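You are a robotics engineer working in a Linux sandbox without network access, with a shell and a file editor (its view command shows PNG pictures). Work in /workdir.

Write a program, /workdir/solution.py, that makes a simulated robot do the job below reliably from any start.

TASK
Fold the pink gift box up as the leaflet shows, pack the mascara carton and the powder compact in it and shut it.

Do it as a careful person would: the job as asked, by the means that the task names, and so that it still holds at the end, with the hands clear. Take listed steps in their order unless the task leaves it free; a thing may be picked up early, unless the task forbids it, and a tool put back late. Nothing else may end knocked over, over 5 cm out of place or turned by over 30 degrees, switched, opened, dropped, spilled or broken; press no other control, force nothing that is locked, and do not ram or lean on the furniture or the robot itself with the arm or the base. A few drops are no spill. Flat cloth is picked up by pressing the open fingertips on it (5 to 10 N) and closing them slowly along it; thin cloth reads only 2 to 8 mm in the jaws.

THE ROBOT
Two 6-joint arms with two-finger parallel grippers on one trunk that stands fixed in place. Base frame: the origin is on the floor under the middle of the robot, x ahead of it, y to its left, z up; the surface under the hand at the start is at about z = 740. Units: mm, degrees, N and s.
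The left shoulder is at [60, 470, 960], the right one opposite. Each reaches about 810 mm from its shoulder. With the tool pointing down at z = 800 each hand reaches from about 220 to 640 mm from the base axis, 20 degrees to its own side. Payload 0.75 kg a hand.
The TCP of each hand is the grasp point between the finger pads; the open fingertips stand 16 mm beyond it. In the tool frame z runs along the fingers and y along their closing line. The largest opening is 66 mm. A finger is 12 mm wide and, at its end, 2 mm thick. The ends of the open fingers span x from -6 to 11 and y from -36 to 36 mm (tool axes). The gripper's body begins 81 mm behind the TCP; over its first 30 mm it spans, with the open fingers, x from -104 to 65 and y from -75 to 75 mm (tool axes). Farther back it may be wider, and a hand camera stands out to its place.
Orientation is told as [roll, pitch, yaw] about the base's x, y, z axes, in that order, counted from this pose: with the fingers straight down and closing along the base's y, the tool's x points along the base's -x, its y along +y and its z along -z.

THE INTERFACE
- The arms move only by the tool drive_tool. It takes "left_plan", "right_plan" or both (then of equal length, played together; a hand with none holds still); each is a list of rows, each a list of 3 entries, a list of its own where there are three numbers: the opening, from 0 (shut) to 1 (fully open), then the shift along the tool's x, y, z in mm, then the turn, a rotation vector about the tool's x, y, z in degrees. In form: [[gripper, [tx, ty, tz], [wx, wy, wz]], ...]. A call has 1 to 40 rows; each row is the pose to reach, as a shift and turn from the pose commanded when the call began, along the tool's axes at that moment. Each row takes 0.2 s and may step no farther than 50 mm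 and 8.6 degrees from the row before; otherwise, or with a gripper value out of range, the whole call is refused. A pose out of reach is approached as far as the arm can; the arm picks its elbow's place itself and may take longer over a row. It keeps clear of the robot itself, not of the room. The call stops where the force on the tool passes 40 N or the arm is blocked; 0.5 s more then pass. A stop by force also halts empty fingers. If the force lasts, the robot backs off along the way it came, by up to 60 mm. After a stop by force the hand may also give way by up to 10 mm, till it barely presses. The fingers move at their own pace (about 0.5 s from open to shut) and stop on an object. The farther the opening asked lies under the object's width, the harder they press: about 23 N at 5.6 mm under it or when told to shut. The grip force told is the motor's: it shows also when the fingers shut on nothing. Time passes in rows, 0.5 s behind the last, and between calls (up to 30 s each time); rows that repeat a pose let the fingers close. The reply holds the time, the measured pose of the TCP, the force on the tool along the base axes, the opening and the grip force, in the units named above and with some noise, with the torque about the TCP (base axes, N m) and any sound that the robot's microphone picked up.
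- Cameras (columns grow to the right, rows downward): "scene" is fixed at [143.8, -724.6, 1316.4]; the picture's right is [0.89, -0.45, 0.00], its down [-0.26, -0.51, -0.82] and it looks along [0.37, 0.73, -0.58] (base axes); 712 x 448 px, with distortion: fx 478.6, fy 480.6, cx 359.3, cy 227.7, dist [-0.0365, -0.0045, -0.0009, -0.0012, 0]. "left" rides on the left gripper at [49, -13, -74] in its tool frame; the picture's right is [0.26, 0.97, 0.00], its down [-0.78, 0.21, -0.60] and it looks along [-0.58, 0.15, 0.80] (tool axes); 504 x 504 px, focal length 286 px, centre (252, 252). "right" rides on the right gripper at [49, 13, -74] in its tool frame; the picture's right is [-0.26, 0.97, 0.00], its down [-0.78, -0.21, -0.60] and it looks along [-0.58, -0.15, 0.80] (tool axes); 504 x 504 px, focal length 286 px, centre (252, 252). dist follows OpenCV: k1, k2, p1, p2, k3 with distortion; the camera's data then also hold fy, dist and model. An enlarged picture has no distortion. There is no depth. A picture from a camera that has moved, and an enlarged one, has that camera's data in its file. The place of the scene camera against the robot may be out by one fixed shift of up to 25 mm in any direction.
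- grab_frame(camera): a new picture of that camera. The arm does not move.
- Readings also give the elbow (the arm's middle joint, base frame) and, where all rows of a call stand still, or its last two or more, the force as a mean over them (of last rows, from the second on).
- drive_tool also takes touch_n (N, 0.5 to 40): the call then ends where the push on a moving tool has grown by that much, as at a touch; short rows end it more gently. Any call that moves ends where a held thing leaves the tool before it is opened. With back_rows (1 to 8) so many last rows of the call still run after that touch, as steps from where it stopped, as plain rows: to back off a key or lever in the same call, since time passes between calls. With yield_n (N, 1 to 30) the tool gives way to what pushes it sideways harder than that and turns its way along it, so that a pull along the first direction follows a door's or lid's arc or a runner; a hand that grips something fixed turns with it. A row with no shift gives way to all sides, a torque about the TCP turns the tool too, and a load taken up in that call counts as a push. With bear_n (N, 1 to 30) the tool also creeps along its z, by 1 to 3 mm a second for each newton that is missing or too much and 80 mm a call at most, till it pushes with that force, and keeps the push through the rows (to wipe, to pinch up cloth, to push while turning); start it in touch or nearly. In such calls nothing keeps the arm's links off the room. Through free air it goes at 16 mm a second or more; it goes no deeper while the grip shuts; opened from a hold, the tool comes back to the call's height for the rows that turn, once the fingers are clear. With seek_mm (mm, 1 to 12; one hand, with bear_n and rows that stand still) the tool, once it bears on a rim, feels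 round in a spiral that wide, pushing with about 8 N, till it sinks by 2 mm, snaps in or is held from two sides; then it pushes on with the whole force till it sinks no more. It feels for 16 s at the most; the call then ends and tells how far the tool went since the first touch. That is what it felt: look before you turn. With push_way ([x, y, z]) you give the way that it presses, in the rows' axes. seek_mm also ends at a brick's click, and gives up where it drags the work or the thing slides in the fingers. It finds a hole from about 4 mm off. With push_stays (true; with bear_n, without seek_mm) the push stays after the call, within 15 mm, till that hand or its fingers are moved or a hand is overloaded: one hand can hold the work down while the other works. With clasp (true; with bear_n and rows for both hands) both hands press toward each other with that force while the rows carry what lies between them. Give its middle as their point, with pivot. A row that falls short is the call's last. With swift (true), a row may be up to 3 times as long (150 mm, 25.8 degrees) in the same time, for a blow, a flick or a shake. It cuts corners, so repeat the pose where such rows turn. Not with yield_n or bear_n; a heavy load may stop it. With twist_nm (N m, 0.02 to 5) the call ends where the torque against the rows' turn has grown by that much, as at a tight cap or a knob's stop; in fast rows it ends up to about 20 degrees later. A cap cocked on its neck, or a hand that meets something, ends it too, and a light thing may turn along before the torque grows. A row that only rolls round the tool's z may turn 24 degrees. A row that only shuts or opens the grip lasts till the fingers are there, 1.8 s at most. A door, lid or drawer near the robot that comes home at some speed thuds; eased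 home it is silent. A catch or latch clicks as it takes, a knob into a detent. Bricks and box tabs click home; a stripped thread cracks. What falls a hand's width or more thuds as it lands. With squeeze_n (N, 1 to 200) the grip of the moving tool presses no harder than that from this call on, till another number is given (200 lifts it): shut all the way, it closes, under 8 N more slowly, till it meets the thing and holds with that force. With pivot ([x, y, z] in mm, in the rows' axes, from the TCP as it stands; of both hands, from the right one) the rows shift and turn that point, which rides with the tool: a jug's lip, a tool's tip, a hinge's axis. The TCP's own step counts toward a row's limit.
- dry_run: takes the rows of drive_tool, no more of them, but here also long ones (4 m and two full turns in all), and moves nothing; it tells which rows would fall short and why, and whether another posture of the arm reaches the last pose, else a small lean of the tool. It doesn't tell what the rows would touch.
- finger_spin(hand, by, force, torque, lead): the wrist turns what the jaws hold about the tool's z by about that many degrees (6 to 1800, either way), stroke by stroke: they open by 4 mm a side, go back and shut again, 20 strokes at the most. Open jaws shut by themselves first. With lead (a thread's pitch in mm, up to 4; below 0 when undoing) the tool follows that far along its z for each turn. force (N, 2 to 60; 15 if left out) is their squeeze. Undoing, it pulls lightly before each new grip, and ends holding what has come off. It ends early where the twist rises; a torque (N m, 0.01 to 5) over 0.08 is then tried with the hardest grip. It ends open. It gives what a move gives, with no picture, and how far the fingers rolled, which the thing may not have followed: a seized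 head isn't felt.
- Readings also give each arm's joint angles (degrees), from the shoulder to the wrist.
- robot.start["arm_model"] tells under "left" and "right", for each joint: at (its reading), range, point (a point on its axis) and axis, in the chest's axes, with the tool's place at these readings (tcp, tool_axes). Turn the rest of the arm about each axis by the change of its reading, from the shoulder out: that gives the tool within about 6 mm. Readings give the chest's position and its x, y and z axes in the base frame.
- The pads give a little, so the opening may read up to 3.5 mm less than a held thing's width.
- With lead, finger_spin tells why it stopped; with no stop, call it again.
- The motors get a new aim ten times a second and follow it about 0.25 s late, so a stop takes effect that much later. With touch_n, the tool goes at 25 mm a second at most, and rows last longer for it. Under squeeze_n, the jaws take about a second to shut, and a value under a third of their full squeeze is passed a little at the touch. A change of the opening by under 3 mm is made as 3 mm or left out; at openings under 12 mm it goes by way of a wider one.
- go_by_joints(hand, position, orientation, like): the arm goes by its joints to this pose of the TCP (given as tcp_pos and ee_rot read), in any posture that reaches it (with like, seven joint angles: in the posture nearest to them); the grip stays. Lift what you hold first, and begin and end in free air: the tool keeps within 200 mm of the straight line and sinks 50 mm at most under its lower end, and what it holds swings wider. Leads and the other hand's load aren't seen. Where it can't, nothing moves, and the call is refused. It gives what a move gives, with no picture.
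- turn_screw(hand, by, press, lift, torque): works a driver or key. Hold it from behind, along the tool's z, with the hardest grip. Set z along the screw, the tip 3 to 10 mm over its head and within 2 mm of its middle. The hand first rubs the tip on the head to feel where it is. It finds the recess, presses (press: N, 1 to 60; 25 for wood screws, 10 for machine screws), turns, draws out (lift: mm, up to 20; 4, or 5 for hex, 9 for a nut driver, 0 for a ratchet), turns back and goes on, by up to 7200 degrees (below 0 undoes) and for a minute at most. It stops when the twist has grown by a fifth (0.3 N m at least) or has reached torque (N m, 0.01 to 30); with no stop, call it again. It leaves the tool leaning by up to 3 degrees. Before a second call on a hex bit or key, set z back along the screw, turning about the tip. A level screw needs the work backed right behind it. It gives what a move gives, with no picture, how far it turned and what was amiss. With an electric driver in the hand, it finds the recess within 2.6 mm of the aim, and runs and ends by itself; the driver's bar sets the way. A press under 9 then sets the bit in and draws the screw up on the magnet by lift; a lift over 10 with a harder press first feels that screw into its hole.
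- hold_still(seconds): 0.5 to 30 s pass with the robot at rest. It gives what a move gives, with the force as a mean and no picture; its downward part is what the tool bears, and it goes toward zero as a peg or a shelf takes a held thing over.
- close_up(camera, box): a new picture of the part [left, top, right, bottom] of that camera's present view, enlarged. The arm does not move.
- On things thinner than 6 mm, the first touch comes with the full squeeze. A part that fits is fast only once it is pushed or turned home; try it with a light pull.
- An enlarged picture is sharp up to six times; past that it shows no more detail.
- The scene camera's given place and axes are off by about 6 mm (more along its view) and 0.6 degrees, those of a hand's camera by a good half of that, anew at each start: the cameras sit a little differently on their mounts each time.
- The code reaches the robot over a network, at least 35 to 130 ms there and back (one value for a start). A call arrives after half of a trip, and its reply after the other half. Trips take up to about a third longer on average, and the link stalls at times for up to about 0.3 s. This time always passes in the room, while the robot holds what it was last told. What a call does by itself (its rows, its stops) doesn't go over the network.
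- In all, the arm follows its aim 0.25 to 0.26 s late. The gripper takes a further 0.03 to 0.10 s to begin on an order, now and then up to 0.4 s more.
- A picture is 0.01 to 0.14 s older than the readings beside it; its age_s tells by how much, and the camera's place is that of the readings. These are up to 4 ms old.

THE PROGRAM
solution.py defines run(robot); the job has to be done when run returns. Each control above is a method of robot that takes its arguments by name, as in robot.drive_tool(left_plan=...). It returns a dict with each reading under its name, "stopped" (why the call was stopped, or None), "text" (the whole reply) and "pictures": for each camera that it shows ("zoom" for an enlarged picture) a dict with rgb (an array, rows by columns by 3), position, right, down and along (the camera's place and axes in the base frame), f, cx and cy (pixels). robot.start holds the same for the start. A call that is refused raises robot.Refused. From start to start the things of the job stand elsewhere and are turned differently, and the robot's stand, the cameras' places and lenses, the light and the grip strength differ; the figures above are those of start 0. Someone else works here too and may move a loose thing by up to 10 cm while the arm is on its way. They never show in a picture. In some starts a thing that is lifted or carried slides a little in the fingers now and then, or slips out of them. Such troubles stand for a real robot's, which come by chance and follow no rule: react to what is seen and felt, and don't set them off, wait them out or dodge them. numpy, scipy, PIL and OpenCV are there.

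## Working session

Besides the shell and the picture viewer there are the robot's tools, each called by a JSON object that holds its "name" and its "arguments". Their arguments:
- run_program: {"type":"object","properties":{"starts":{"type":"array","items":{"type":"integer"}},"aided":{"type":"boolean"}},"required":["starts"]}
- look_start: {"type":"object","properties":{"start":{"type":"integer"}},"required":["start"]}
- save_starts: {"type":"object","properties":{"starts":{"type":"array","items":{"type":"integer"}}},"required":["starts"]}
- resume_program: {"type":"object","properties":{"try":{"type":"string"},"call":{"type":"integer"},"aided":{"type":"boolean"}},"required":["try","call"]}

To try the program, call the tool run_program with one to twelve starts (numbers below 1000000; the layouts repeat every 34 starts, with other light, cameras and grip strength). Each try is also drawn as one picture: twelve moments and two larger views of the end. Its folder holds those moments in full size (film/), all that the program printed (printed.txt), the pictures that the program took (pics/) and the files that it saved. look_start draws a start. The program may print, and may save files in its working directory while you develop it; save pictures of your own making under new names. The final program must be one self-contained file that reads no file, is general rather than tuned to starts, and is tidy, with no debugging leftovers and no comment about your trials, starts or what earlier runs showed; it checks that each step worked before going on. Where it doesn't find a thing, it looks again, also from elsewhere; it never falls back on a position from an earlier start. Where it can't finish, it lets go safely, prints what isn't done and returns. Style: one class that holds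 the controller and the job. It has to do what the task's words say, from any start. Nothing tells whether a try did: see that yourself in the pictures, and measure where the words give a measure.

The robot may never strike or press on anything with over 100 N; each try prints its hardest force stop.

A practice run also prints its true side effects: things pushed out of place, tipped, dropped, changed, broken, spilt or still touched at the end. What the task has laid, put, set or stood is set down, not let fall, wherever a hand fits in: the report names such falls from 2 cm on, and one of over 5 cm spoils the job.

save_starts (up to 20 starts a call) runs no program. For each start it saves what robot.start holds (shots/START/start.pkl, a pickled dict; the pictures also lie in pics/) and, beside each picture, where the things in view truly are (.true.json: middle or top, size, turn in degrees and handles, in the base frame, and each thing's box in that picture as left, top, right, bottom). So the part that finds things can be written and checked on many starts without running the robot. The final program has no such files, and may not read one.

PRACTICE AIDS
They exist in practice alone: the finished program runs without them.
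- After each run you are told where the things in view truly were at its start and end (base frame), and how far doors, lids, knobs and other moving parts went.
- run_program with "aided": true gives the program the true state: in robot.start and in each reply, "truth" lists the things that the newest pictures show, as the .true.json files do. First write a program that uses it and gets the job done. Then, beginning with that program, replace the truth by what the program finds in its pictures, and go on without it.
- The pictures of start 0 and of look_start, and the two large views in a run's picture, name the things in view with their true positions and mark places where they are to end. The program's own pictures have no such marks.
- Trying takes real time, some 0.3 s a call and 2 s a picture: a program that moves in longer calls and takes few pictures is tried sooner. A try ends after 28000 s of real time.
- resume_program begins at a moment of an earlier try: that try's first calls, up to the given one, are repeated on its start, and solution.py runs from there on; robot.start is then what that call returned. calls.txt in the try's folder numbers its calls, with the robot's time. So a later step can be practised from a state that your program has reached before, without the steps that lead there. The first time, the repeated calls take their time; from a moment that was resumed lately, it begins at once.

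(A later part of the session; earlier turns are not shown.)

View /workdir/pics/ov0.png

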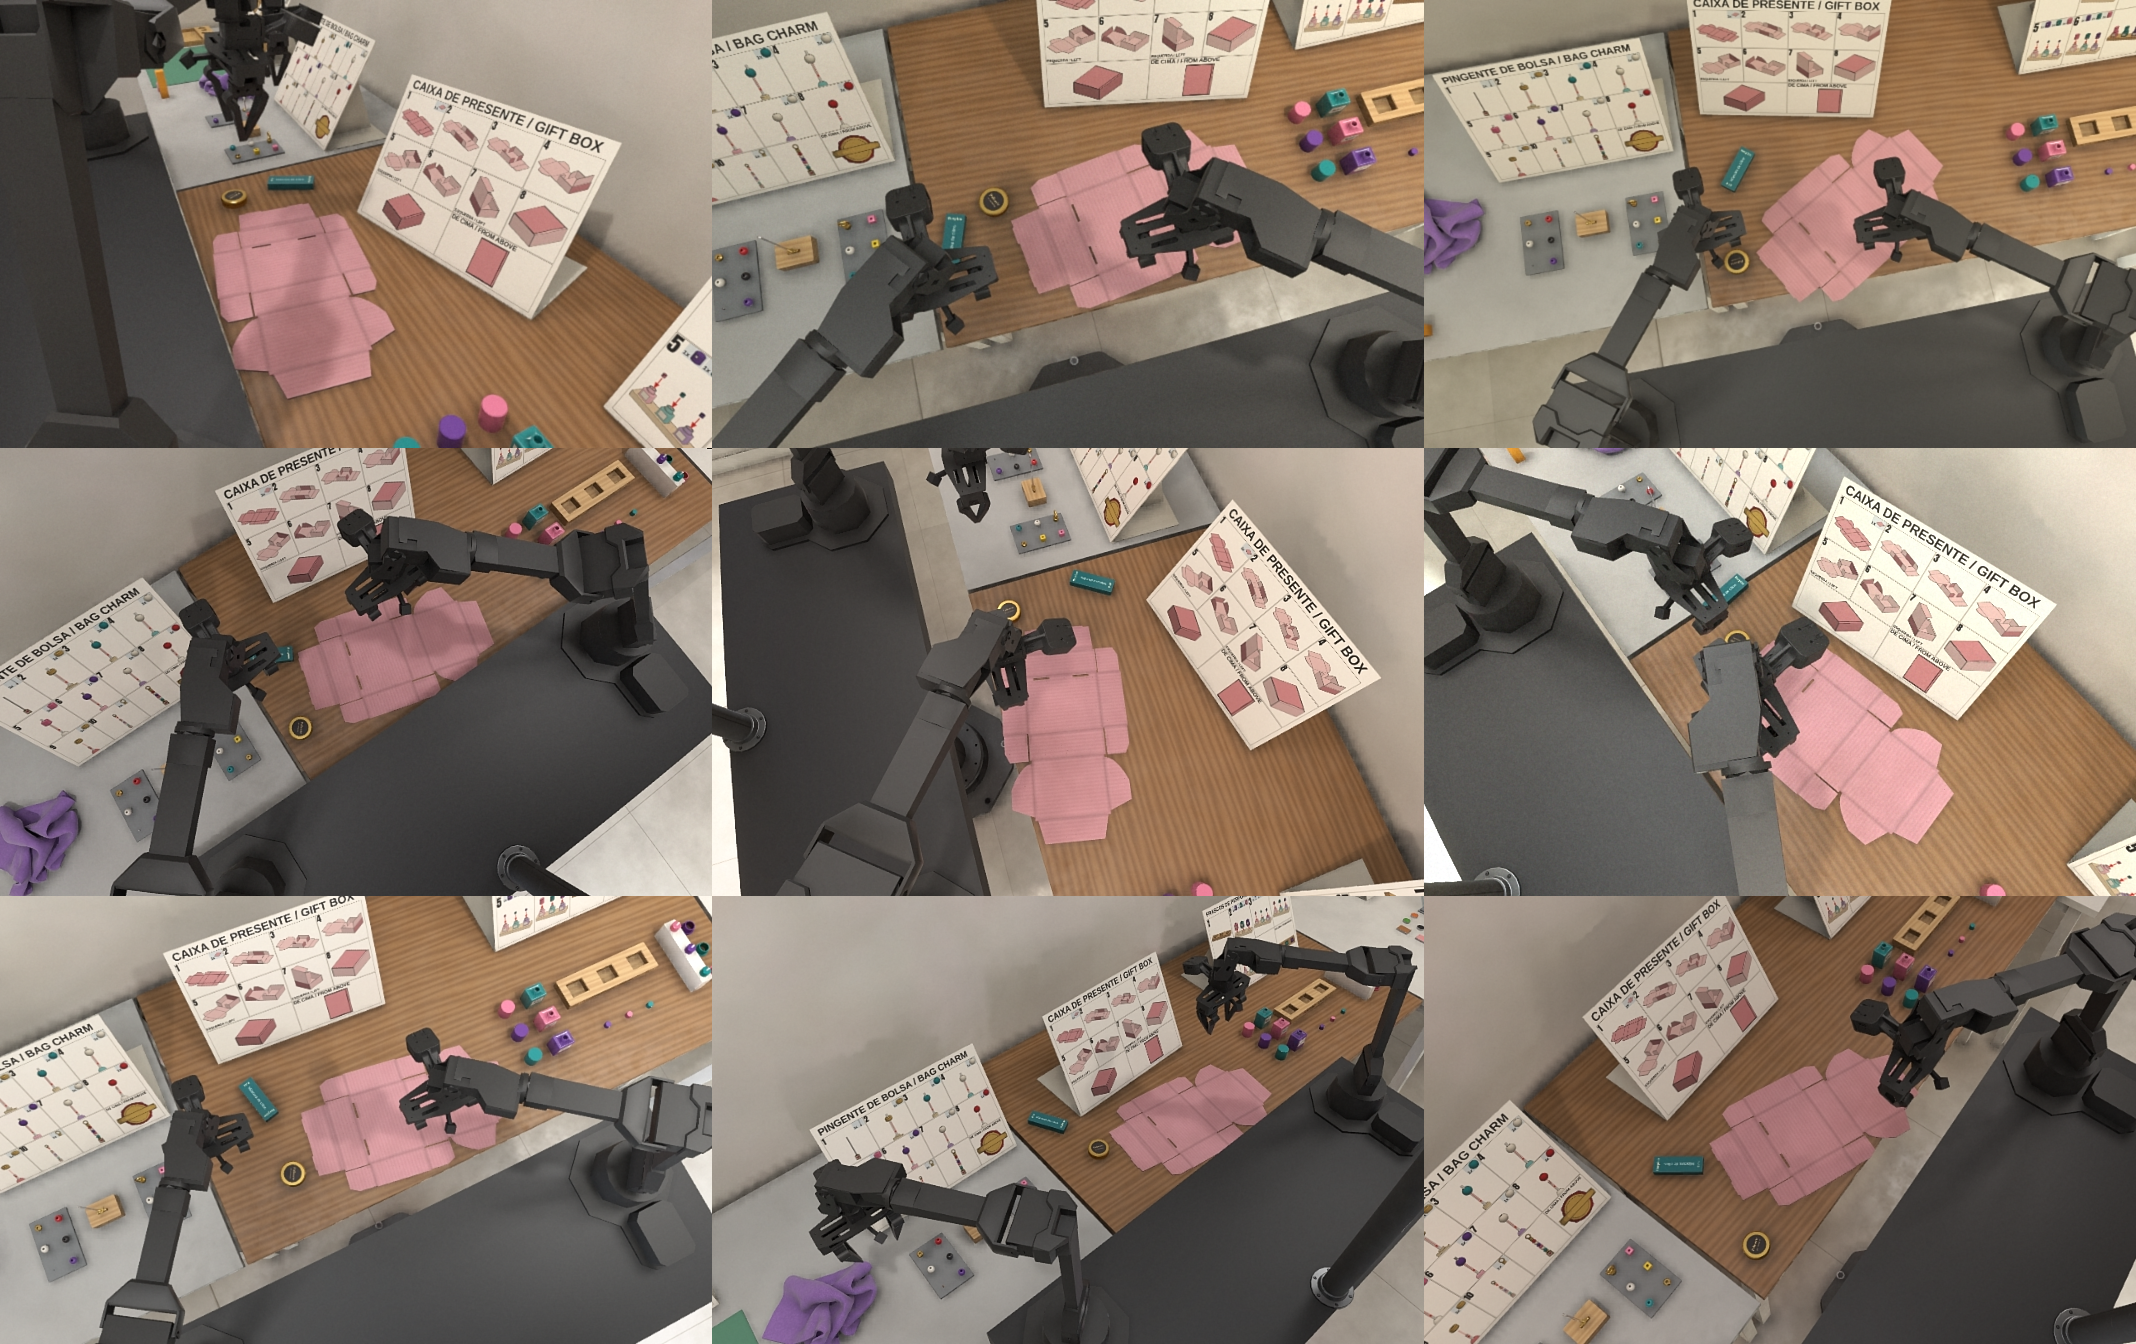

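View /workdir/pics/ov9.png

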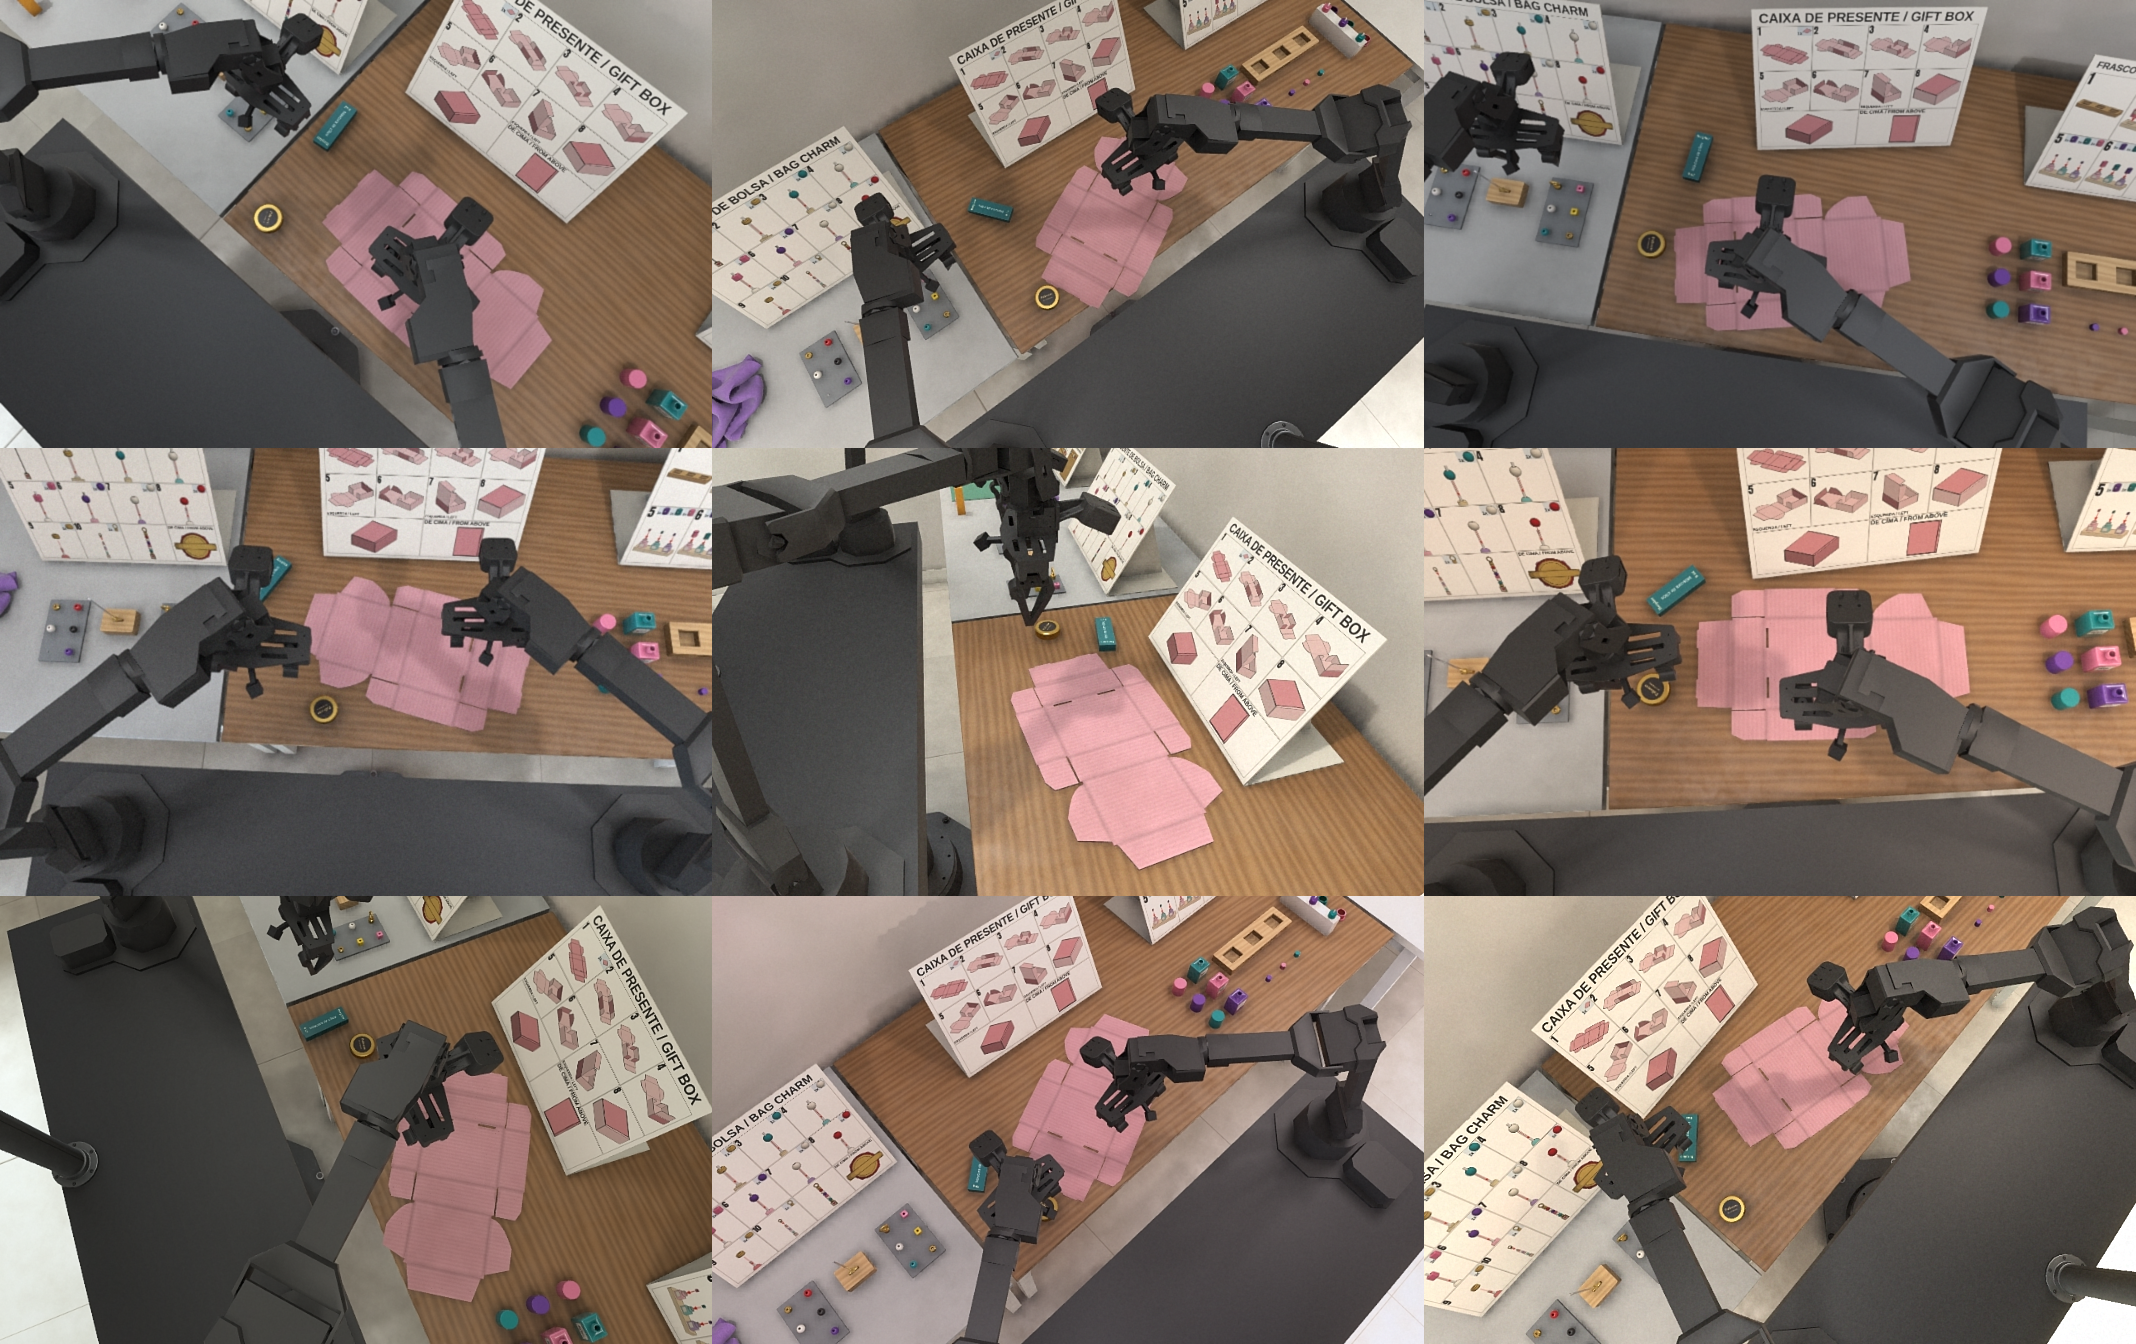

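View /workdir/pics/ov18.png

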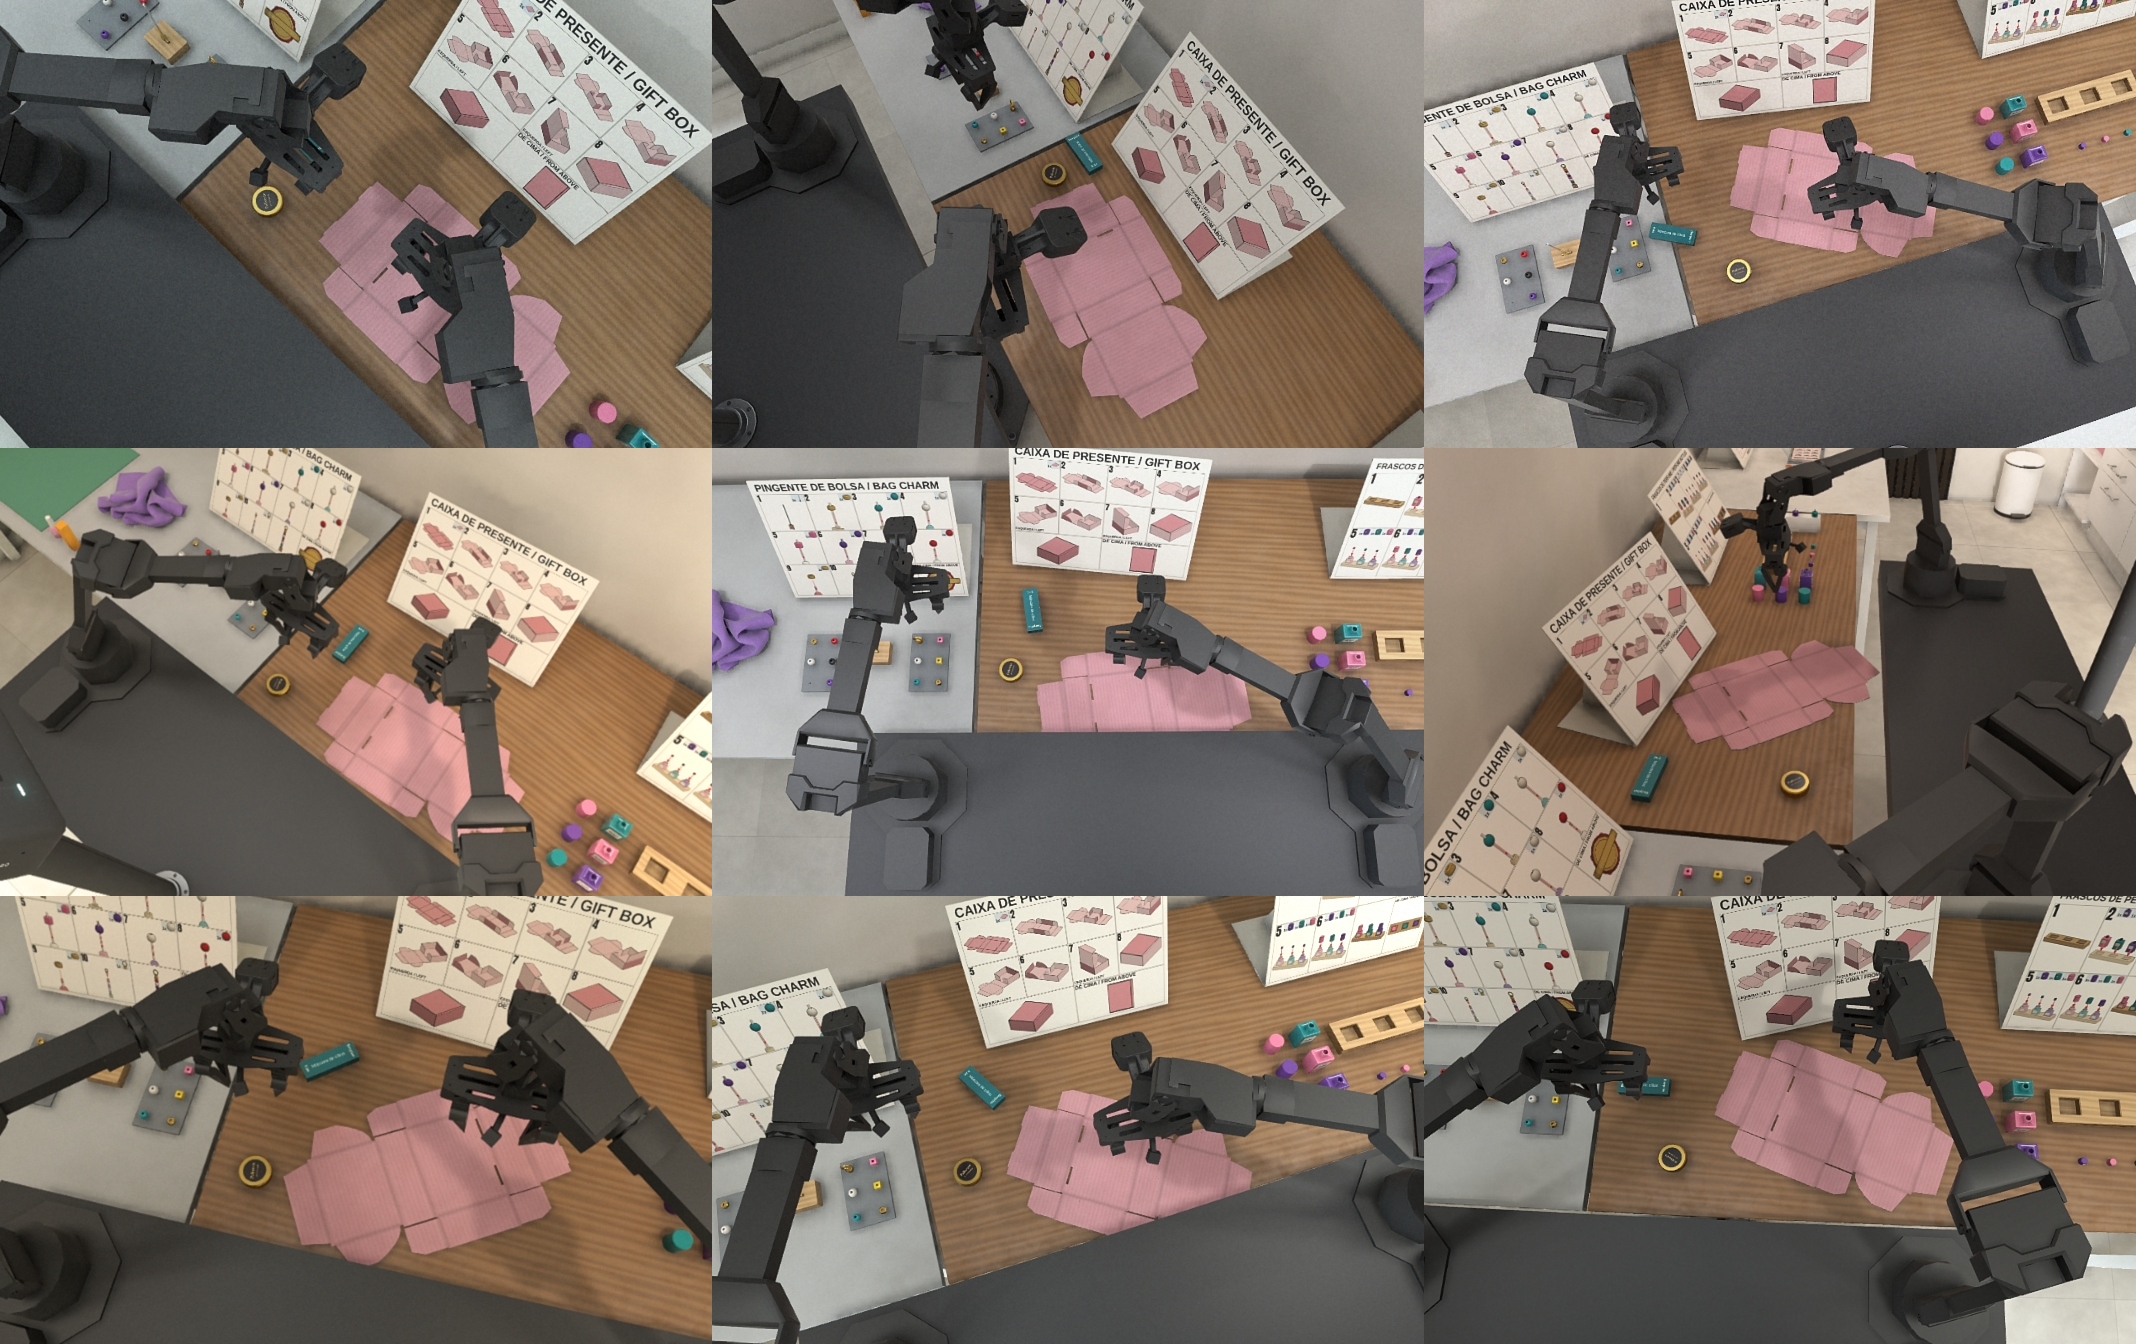

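View /workdir/pics/ov27.png

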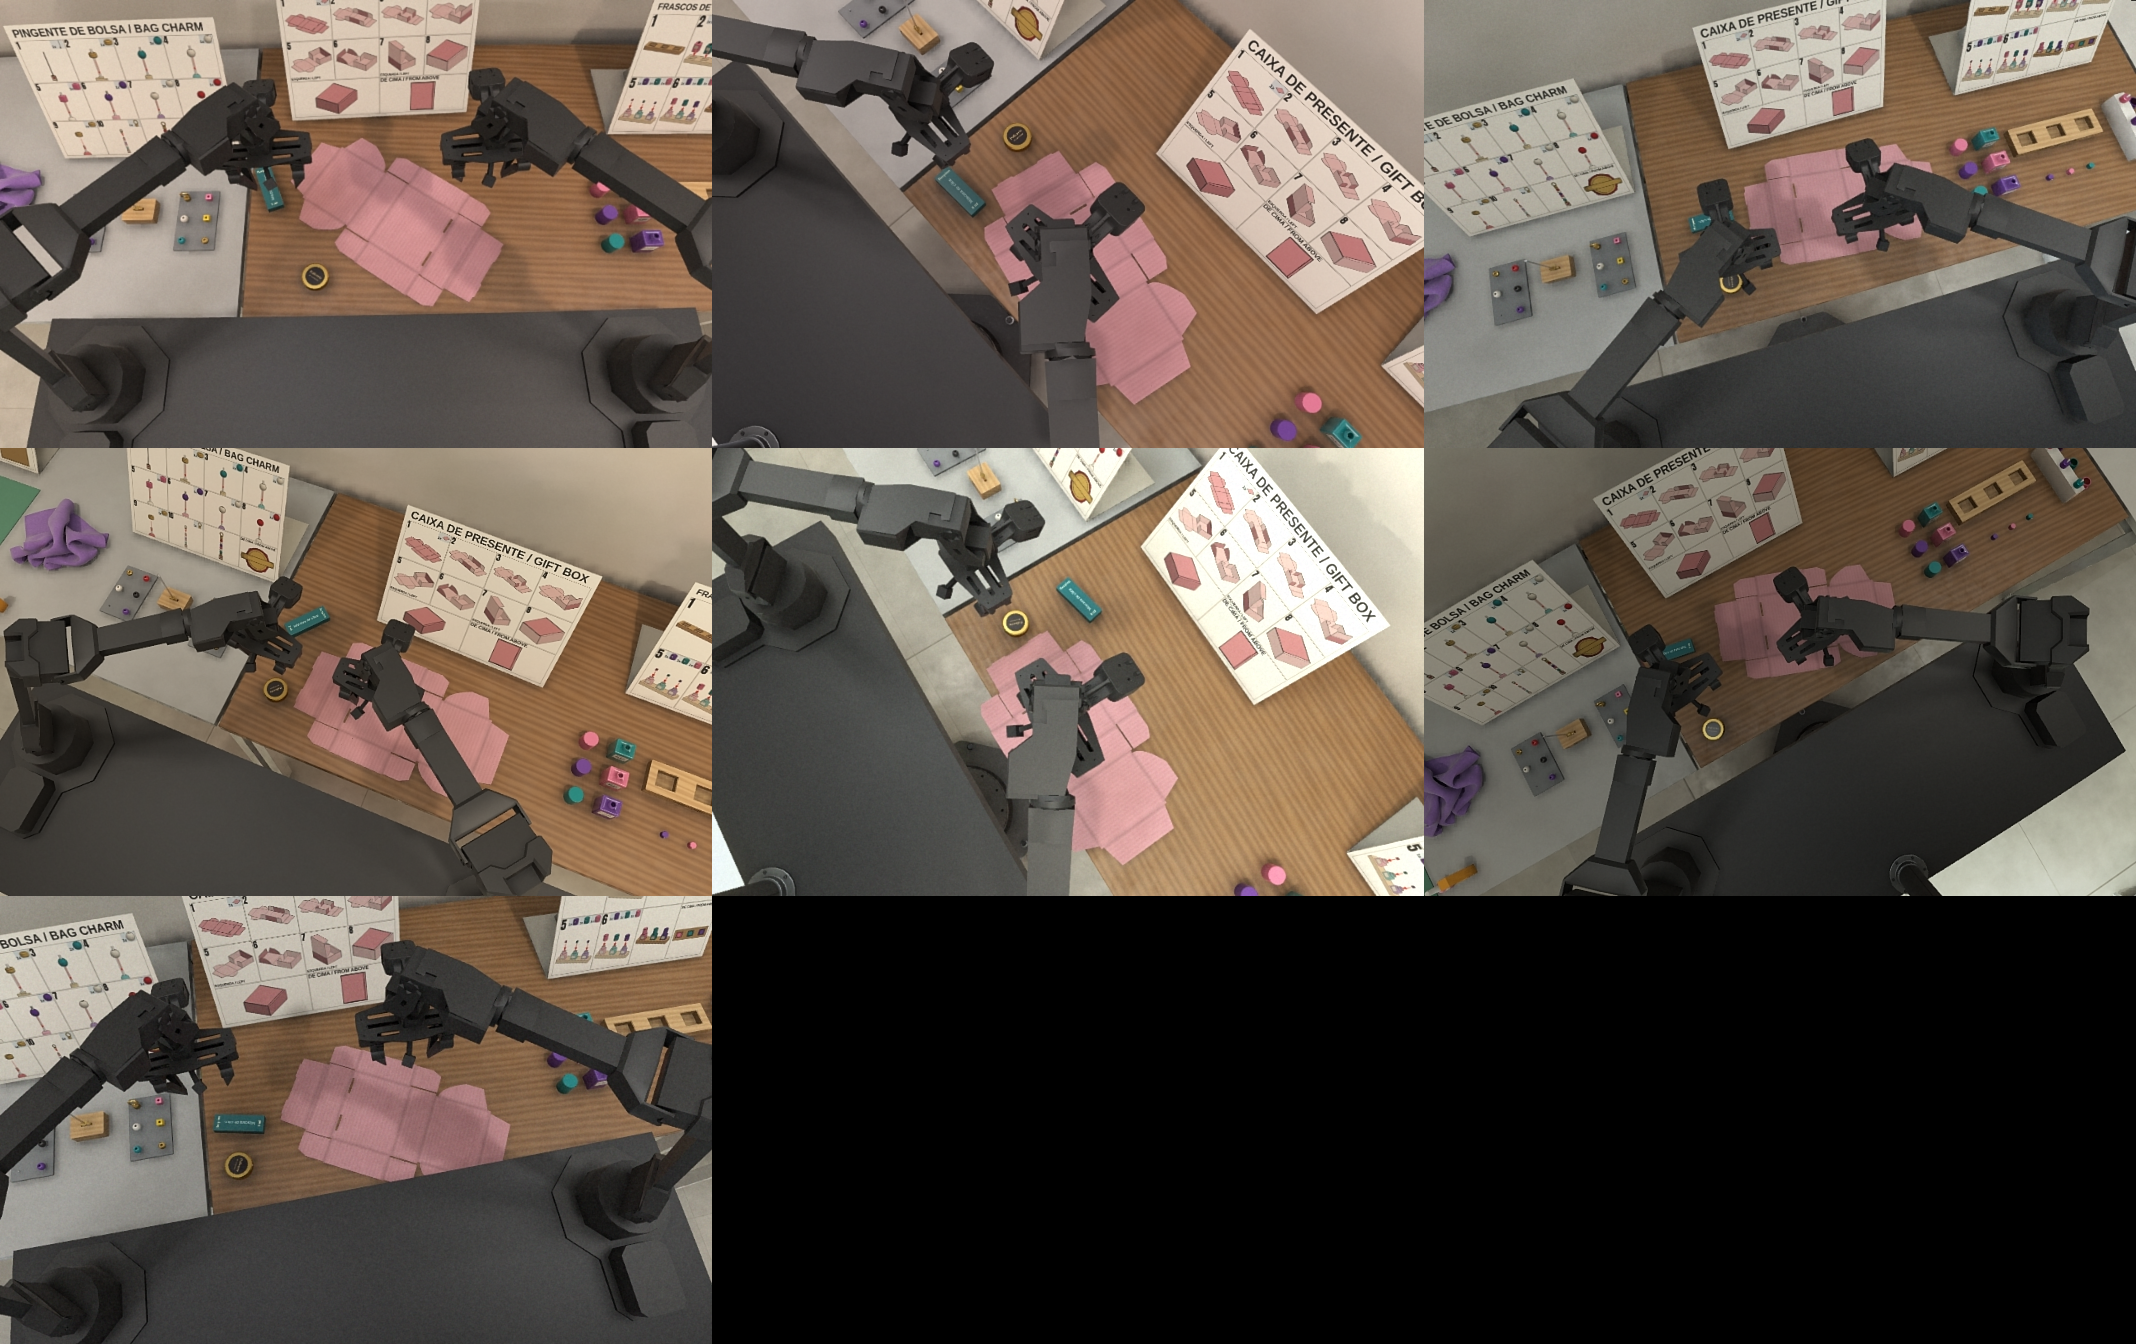

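```bash
cd /workdir; cat > solution.py <<'E'
import json
def run(robot):
    print(json.dumps(robot.start.get('truth')))
    for box in ([0,0,712,448],[330,0,560,145],[330,0,450,75],[440,0,560,75]):
        pass
    x0,y0,x1,y1=325,5,565,155
    r=robot.close_up(camera='scene',box=[x0,y0,x1,y1]); print(r['text'])
    for j in range(2):
        for i in range(2):
            r=robot.close_up(camera='scene',box=[x0+i*115,y0+15+j*40,x0+i*115+125,y0+15+j*40+60])
    print({k:v for k,v in r['pictures']['zoom'].items() if k!='rgb'}, r['pictures']['zoom']['rgb'].shape)
    r=robot.drive_tool(right_plan=[[1,[0,-40*k,0],[0,0,0]] for k in range(1,8)])
    print(r['text']); print(r.keys(), r['pictures'].keys())
    r=robot.close_up(camera='scene',box=[230,170,510,345])
    r=robot.close_up(camera='scene',box=[230,180,370,345])
    r=robot.close_up(camera='scene',box=[370,180,510,345])
    print(json.dumps(r.get('truth')))
E
```

```text
(no output)
```

{"name": "run_program", "arguments": {"starts": [11], "aided": true}}

```text
start 11: the program ran to its end; ended at 3 s after 9 calls; force stops 0; side effects: none; picture: runs/003_start11/film.png
truly, at the start (base frame, mm): pink gift box middle [367.0, 7.0, 741.0], turned -168.0 degrees; mascara carton middle [564.0, 183.0, 749.0], turned -96.0 degrees; pink gift box inside top [367.0, 6.0, 743.0], turned -168.0 degrees; powder compact middle [363.0, 240.0, 749.0], turned -178.0 degrees; yellow square bead middle [406.0, 410.0, 752.0], turned -90.0 degrees; pink square bead middle [456.0, 410.0, 752.0], turned -90.0 degrees; charm ring middle [456.0, 460.0, 762.0], turned -90.0 degrees; white round bead middle [406.0, 460.0, 753.0], turned -90.0 degrees; gold flat bead middle [356.0, 410.0, 750.0], turned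 -90.0 degrees; teal round bead middle [356.0, 460.0, 753.0], turned -90.0 degrees; charm pin middle [426.0, 560.0, 813.0], turned -90.0 degrees; pink gift box right side middle [260.0, -15.0, 741.0], turned to -0.0 degrees (shut 90.0, open 0.0); pink gift box right back ear middle [279.0, -106.0, 741.0], turned to 0.0 degrees (shut 90.0, open 0.0); pink gift box right front ear middle [241.0, 76.0, 741.0], turned to -0.0 degrees (shut 90.0, open 0.0); pink gift box back wall middle [386.0, -85.0, 741.0], turned to -0.0 degrees (shut 90.0, open 0.0); pink gift box front wall middle [348.0, 100.0, 741.0], turned to -0.0 degrees (shut 90.0, open 0.0)
truly, at the end (base frame, mm): pink gift box middle [367.0, 7.0, 741.0], turned -168.0 degrees; mascara carton middle [564.0, 183.0, 749.0], turned -96.0 degrees; pink gift box inside top [367.0, 6.0, 743.0], turned -168.0 degrees; powder compact middle [363.0, 240.0, 749.0], turned -178.0 degrees; yellow square bead middle [406.0, 410.0, 752.0], turned -90.0 degrees; pink square bead middle [456.0, 410.0, 752.0], turned -90.0 degrees; charm ring middle [456.0, 460.0, 762.0], turned -90.0 degrees; white round bead middle [406.0, 460.0, 753.0], turned -90.0 degrees; gold flat bead middle [356.0, 410.0, 750.0], turned -90.0 degrees; teal round bead middle [356.0, 460.0, 753.0], turned -90.0 degrees; charm pin middle [426.0, 560.0, 813.0], turned -90.0 degrees; pink gift box right lid wing middle [310.0, -195.0, 741.0], turned to 0.0 degrees (shut 90.0, open 0.0); bag charm leaflet middle [664.0, 560.0, 873.0], turned -90.0 degrees; pink gift box lid flap middle [422.0, -254.0, 741.0], turned to 0.0 degrees (shut 90.0, open 0.0); teal bottle cap middle [331.0, -465.0, 758.0], turned -90.0 degrees; pink gift box lid middle [405.0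, -172.0, 741.0], turned to -0.0 degrees (shut 90.0, open 0.0)
truly, parts that move: pink gift box right side turns from 90 (shut) to 0 (open) degrees: -0 at the start, -0 to -0 on the way, -0 at the end; pink gift box right back ear turns from 90 (shut) to 0 (open) degrees: 0 at the start, 0 to 0 on the way, 0 at the end; pink gift box right front ear turns from 90 (shut) to 0 (open) degrees: -0 at the start, -0 to -0 on the way, -0 at the end; pink gift box back wall turns from 90 (shut) to 0 (open) degrees: -0 at the start, -0 to -0 on the way, -0 at the end; pink gift box front wall turns from 90 (shut) to 0 (open) degrees: -0 at the start, -0 to -0 on the way, -0 at the end; pink gift box right lid wing turns from 90 (shut) to 0 (open) degrees: 0 at the start, 0 to 0 on the way, 0 at the end; pink gift box lid flap turns from 90 (shut) to 0 (open) degrees: 0 at the start, 0 to 0 on the way, 0 at the end; pink gift box lid turns from 90 (shut) to 0 (open) degrees: -0 at the start, -0 to -0 on the way, -0 at the end
ures']) dict_keys([])
[{"name": "pink gift box", "centre": [367.0, 7.0, 741.0], "size": [163.0, 133.0, 3.0], "yaw": -168.0, "tilt": 0, "foot_top_z": [740.0, 743.0]}, {"name": "mascara carton", "centre": [564.0, 183.0, 749.0], "size": [36.0, 105.0, 18.0], "yaw": -96.0, "tilt": 0, "foot_top_z": [740.0, 758.0]}, {"name": "pink gift box inside", "top": [367.0, 6.0, 743.0], "size": [136.0, 96.0], "yaw": -168.0}, {"name": "powder compact", "centre": [363.0, 240.0, 749.0], "size": [56.0, 56.0, 18.0], "yaw": -178.0, "tilt": 0, "foot_top_z": [740.0, 758.0]}, {"name": "yellow square bead", "centre": [406.0, 410.0, 752.0], "size": [13.0, 13.0, 13.0], "yaw": -90.0, "tilt": 0, "foot_top_z": [746.0, 759.0]}, {"name": "pink square bead", "centre": [456.0, 410.0, 752.0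], "size": [13.0, 13.0, 13.0], "yaw": -90.0, "tilt": 0, "foot_top_z": [746.0, 759.0]}, {"name": "charm ring", "centre": [456.0, 460.0, 762.0], "size": [23.0, 14.0, 33.0], "yaw": -90.0, "tilt": 0, "foot_top_z": [746.0, 779.0]}, {"name": "white round bead", "centre": [406.0, 460.0, 753.0], "size": [16.0, 15.0, 14.0], "yaw": -90.0, "tilt": 0, "foot_top_z": [746.0, 760.0]}, {"name": "gold flat bead", "centre": [356.0, 410.0, 750.0], "size": [14.0, 13.0, 8.0], "yaw": -90.0, "tilt": 0, "foot_top_z": [746.0, 754.0]}, {"name": "teal round bead", "centre": [356.0, 460.0, 753.0], "size": [16.0, 15.0, 14.0], "yaw": -90.0, "tilt": 0, "foot_top_z": [746.0, 760.0]}, {"name": "charm pin", "centre": [426.0, 560.0, 813.0], "size": [22.0, 10.0, 134.0], "yaw": -90.0, "tilt": 0, "foot_top_z": [746.0, 880.0]}, {"name": "pink gift box right lid wing", "centre": [310.0, -195.0, 741.0], "handles": [[295.0, -212.0, 741.0]], "moves": "turns", "axis": [-0.21, 0.98, 0.0], "pivot": [329.0, -188.0, 741.0], "now": 0.0, "shut_open": [90.0, 0.0]}, {"name": "bag charm leaflet", "centre": [664.0, 560.0, 873.0], "size": [420.0, 193.0, 265.0], "yaw": -90.0, "tilt": 0, "foot_top_z": [740.0, 1005.0]}, {"name": "pink gift box lid flap", "centre": [422.0, -254.0, 741.0], "handles": [[425.0, -270.0, 741.0]], "moves": "turns", "axis": [-0.98, -0.21, 0.0], "pivot": [417.0, -232.0, 741.0], "now": 0.0, "shut_open": [90.0, 0.0]}, {"name": "teal bottle cap", "centre": [331.0, -465.0, 758.0], "size": [33.0, 33.0, 36.0], "yaw": -90.0, "tilt": 0, "foot_top_z": [740.0, 776.0]}, {"name": "pink gift box lid", "centre": [405.0, -172.0, 741.0], "moves": "turns", "axis": [-0.98, -0.21, 0.0], "pivot": [392.0, -112.0, 741.0], "now": -0.0, "shut_open": [90.0, 0.0]}]
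```

```bash
cd /workdir; ls -R runs/003_start11; cat runs/003_start11/calls.txt; head -c 5000 runs/003_start11/printed.txt | tail -c 2500
```

```text
runs/003_start11:
calls.txt
film
film.png
pics
printed.txt
solution.py

runs/003_start11/film:
00_0s.png
01_0s.png
02_0s.png
03_0s.png
04_0s.png
05_0s.png
06_3s.png
07_3s.png
08_3s.png
09_3s.png
10_3s.png
11_3s.png

runs/003_start11/pics:
000_left.json
000_left.png
000_right.json
000_right.png
000_scene.json
000_scene.png
001_zoom.json
001_zoom.png
002_zoom.json
002_zoom.png
003_zoom.json
003_zoom.png
004_zoom.json
004_zoom.png
005_zoom.json
005_zoom.png
007_zoom.json
007_zoom.png
008_zoom.json
008_zoom.png
009_zoom.json
009_zoom.png
1 0.1 s close_up
2 0.2 s close_up
3 0.3 s close_up
4 0.4 s close_up
5 0.5 s close_up
6 2.5 s drive_tool
7 2.6 s close_up
8 2.7 s close_up
9 2.8 s close_up
.0, 73.0, 741.0], "now": -0.0, "shut_open": [90.0, 0.0]}]
2.93 times; it has an f, cx and cy of its own
{'position': array([ 178.8,  -44.2, 1761.5]), 'right': array([ 0.1398, -0.9902,  0.    ]), 'down': array([-0.9579, -0.1352, -0.2534]), 'along': array([ 0.2509,  0.0354, -0.9674]), 'f': 2870.2, 'cx': -453.7, 'cy': 998.2, 'age_s': 0.116} (449, 712, 3)
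t: 2.5
left_tcp_pos: [430.9, 390.9, 994.8]
left_ee_rot: [0.2, 0.7, 0.0]
left_contact_force: [0.1, 1.0, 0.0]
left_torque: [0.02, -0.03, 0.0]
left_width: 66.1
left_gripper_force: 0.1
left_joint angles: [12.1, 5.4, 0.0, 95.8, 0.0, 79.5, 12.1]
left_elbow: [146.0, 452.1, 1253.0]
right_tcp_pos: [291.1, -297.2, 1044.6]
right_ee_rot: [-0.6, 0.9, 0.0]
right_contact_force: [4.9, 3.2, 2.9]
right_torque: [-0.15, 0.13, -0.01]
right_width: 66.1
right_gripper_force: 0.0
right_joint angles: [36.7, -12.5, 0.0, 106.7, 0.1, 87.0, 36.7]
right_elbow: [53.8, -474.1, 1265.9]
right joints allow a turn about the tool's z of: [130.0, -210.0]
chest position: [-0.0, -0.1, 960.0]
chest axes: [[1.0, 0.0, 0.0], [0.0, 1.0, 0.0], [0.0, 0.0, 1.0]]
dict_keys(['stopped', 'text', 't', 'left_tcp_pos', 'left_ee_rot', 'left_contact_force', 'left_torque', 'left_width', 'left_gripper_force', 'left_joint angles', 'left_elbow', 'right_tcp_pos', 'right_ee_rot', 'right_contact_force', 'right_torque', 'right_width', 'right_gripper_force', 'right_joint angles', 'right_elbow', "right joints allow a turn about the tool's z of", 'chest position', 'chest axes', 'truth', 'pictures']) dict_keys([])
[{"name": "pink gift box", "centre": [367.0, 7.0, 741.0], "size": [163.0, 133.0, 3.0], "yaw": -168.0, "tilt": 0, "foot_top_z": [740.0, 743.0]}, {"name": "mascara carton", "centre": [564.0, 183.0, 749.0], "size": [36.0, 105.0, 18.0], "yaw": -96.0, "tilt": 0, "foot_top_z": [740.0, 758.0]}, {"name": "pink gift box inside", "top": [367.0, 6.0, 743.0], "size": [136.0, 96.0], "yaw": -168.0}, {"name": "powder compact", "centre": [363.0, 240.0, 749.0], "size": [56.0, 56.0, 18.0], "yaw": -178.0, "tilt": 0, "foot_top_z": [740.0, 758.0]}, {"name": "yellow square bead", "centre": [406.0, 410.0, 752.0], "size": [13.0, 13.0, 13.0], "yaw": -90.0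, "tilt": 0, "foot_top_z": [746.0, 759.0]}, {"name": "pink square bead", "centre": [456.0, 410.0, 752.0], "size": [13.0, 13.0, 13.0], "yaw": -90.0, "tilt": 0, "foot_top_z": [746.0, 759.0]}, {"name": "charm ring", "centre": [456.0, 460.0, 762.0], "size": [23.0, 14.0, 33.0], "yaw": -90.0, "tilt": 0, "foot_top_z": [746.0, 779.0]}, {"name": "whit
```

View /workdir/runs/003_start11/pics/001_zoom.png

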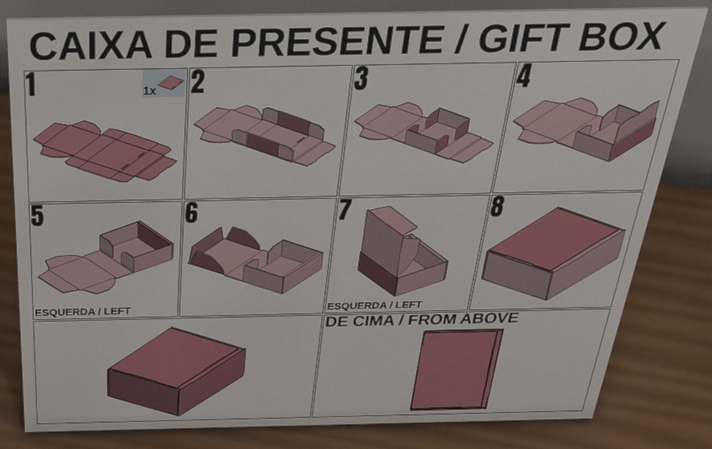

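```bash
cd /workdir; python3 -c "
from PIL import Image
W=Image.new('RGB',(712*2,345*2))
for i in range(4):
    im=Image.open(f'runs/003_start11/pics/00{i+2}_zoom.png'); print(im.size)
    W.paste(im,(712*(i%2),345*(i//2)))
W.save('pics/leaf.png')"
```

```text
(712, 449)
(712, 449)
(712, 449)
(712, 449)
```

View /workdir/pics/leaf.png

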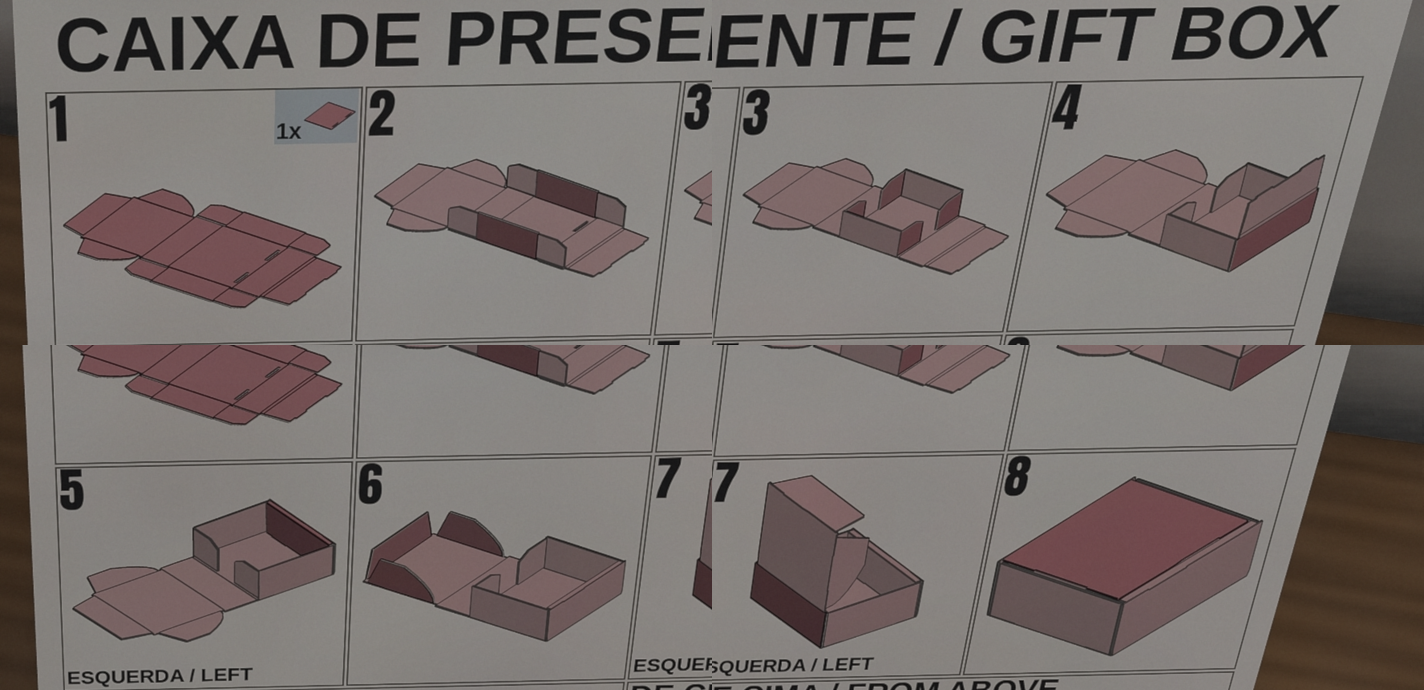

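View /workdir/runs/003_start11/pics/007_zoom.png

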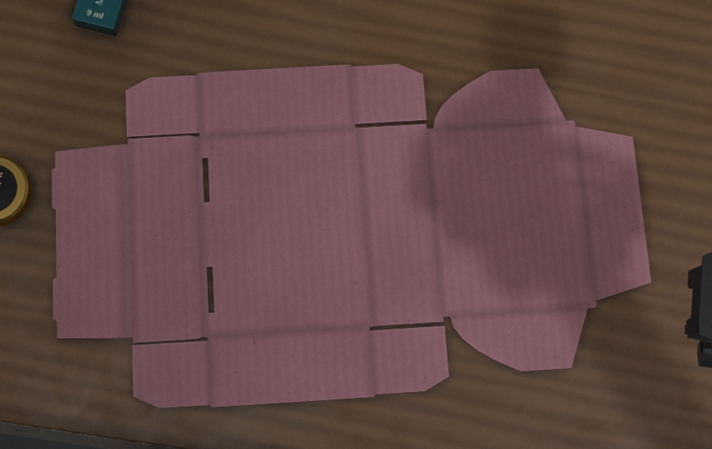

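```bash
cd /workdir; cat > geo.py <<'E'
import json,pickle,numpy as np,collections
D=collections.defaultdict(list)
for s in range(34):
    T={}
    for c in ('scene','right','left'):
        for t in json.load(open(f'shots/{s}/pics/000_{c}.true.json'))['things']: T[t['name']]=t
    b=T['pink gift box']; a=np.radians(b['yaw']); R=np.array([[np.cos(a),-np.sin(a),0],[np.sin(a),np.cos(a),0],[0,0,1]]); c=np.array(b['centre'])
    for n,t in T.items():
        if n.startswith('pink gift box ') and 'pivot' in t:
            D[n].append(np.r_[R.T@(t['centre']-c),R.T@(t['pivot']-c),R.T@t['axis'],(R.T@(t['handles'][0]-c) if 'handles' in t else [0,0,0])])
        if 'leaflet' in n or 'cap' in n or 'bottle' in n: print(s,n,t['centre'],t['size'],t['yaw'],t['foot_top_z'])
np.set_printoptions(precision=1,suppress=True,linewidth=200)
for n,v in D.items(): print(n,len(v),np.mean(v,0))
E
python3 geo.py
```

```text
7 gift box leaflet [640.0, -152.0, 873.0] [420.0, 193.0, 265.0] -88.0 [740.0, 1005.0]
8 pink polish bottle [352.0, 990.0, 775.0] [29.0, 29.0, 70.0] -90.0 [740.0, 810.0]
26 gift box leaflet [706.0, -289.0, 873.0] [420.0, 193.0, 265.0] -74.0 [740.0, 1005.0]
pink gift box inner wall 24 [   0.5 -155.6    0.     0.4 -128.4    0.    -1.    -0.     0.     0.5 -174.7    0. ]
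pink gift box right back ear 32 [109.   92.6   0.  109.7  63.3   0.    1.    0.    0.  104.7 115.2   0. ]
pink gift box back wall 32 [-0.  94.3  0.  -0.  66.6  0.   1.   0.   0.   0.   0.   0. ]
pink gift box right side 31 [109.2  -0.    0.   81.6  -0.    0.    0.   -1.    0.    0.    0.    0. ]
pink gift box wall top 24 [   0.2 -125.2    0.     0.2 -121.6    0.    -1.    -0.     0.     0.     0.     0. ]
pink gift box right front ear 26 [ 109.2  -92.4    0.   109.9  -63.1    0.    -1.    -0.     0.   104.9 -115.1    0. ]
pink gift box front wall 27 [  0.1 -94.3   0.    0.  -66.6   0.   -1.    0.    0.    0.    0.    0. ]
pink gift box right lid wing 23 [ 97.4 186.4   0.   76.9 183.4   0.    0.   -1.    0.  116.  200.    0. ]
pink gift box lid 20 [  0.1 183.1   0.    0.  121.5   0.    1.    0.    0.    0.    0.    0. ]
pink gift box left front ear 13 [-108.9  -92.6    0.  -109.8  -63.3    0.    -1.    -0.     0.   -98.1 -115.1    0. ]
pink gift box left side 19 [-109.1   -0.     0.   -81.5   -0.1    0.    -0.     1.     0.     0.     0.     0. ]
pink gift box left back ear 17 [-109.    92.4    0.  -109.8   63.2    0.     1.     0.     0.   -98.2  115.1    0. ]
pink gift box left lid wing 7 [ -97.1  186.1    0.   -76.7  183.     0.     0.     1.     0.  -115.8  199.9    0. ]
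pink gift box lid flap 6 [  0.5 267.4   0.    0.7 244.5   0.    1.   -0.    0.    0.6 283.5   0. ]
```

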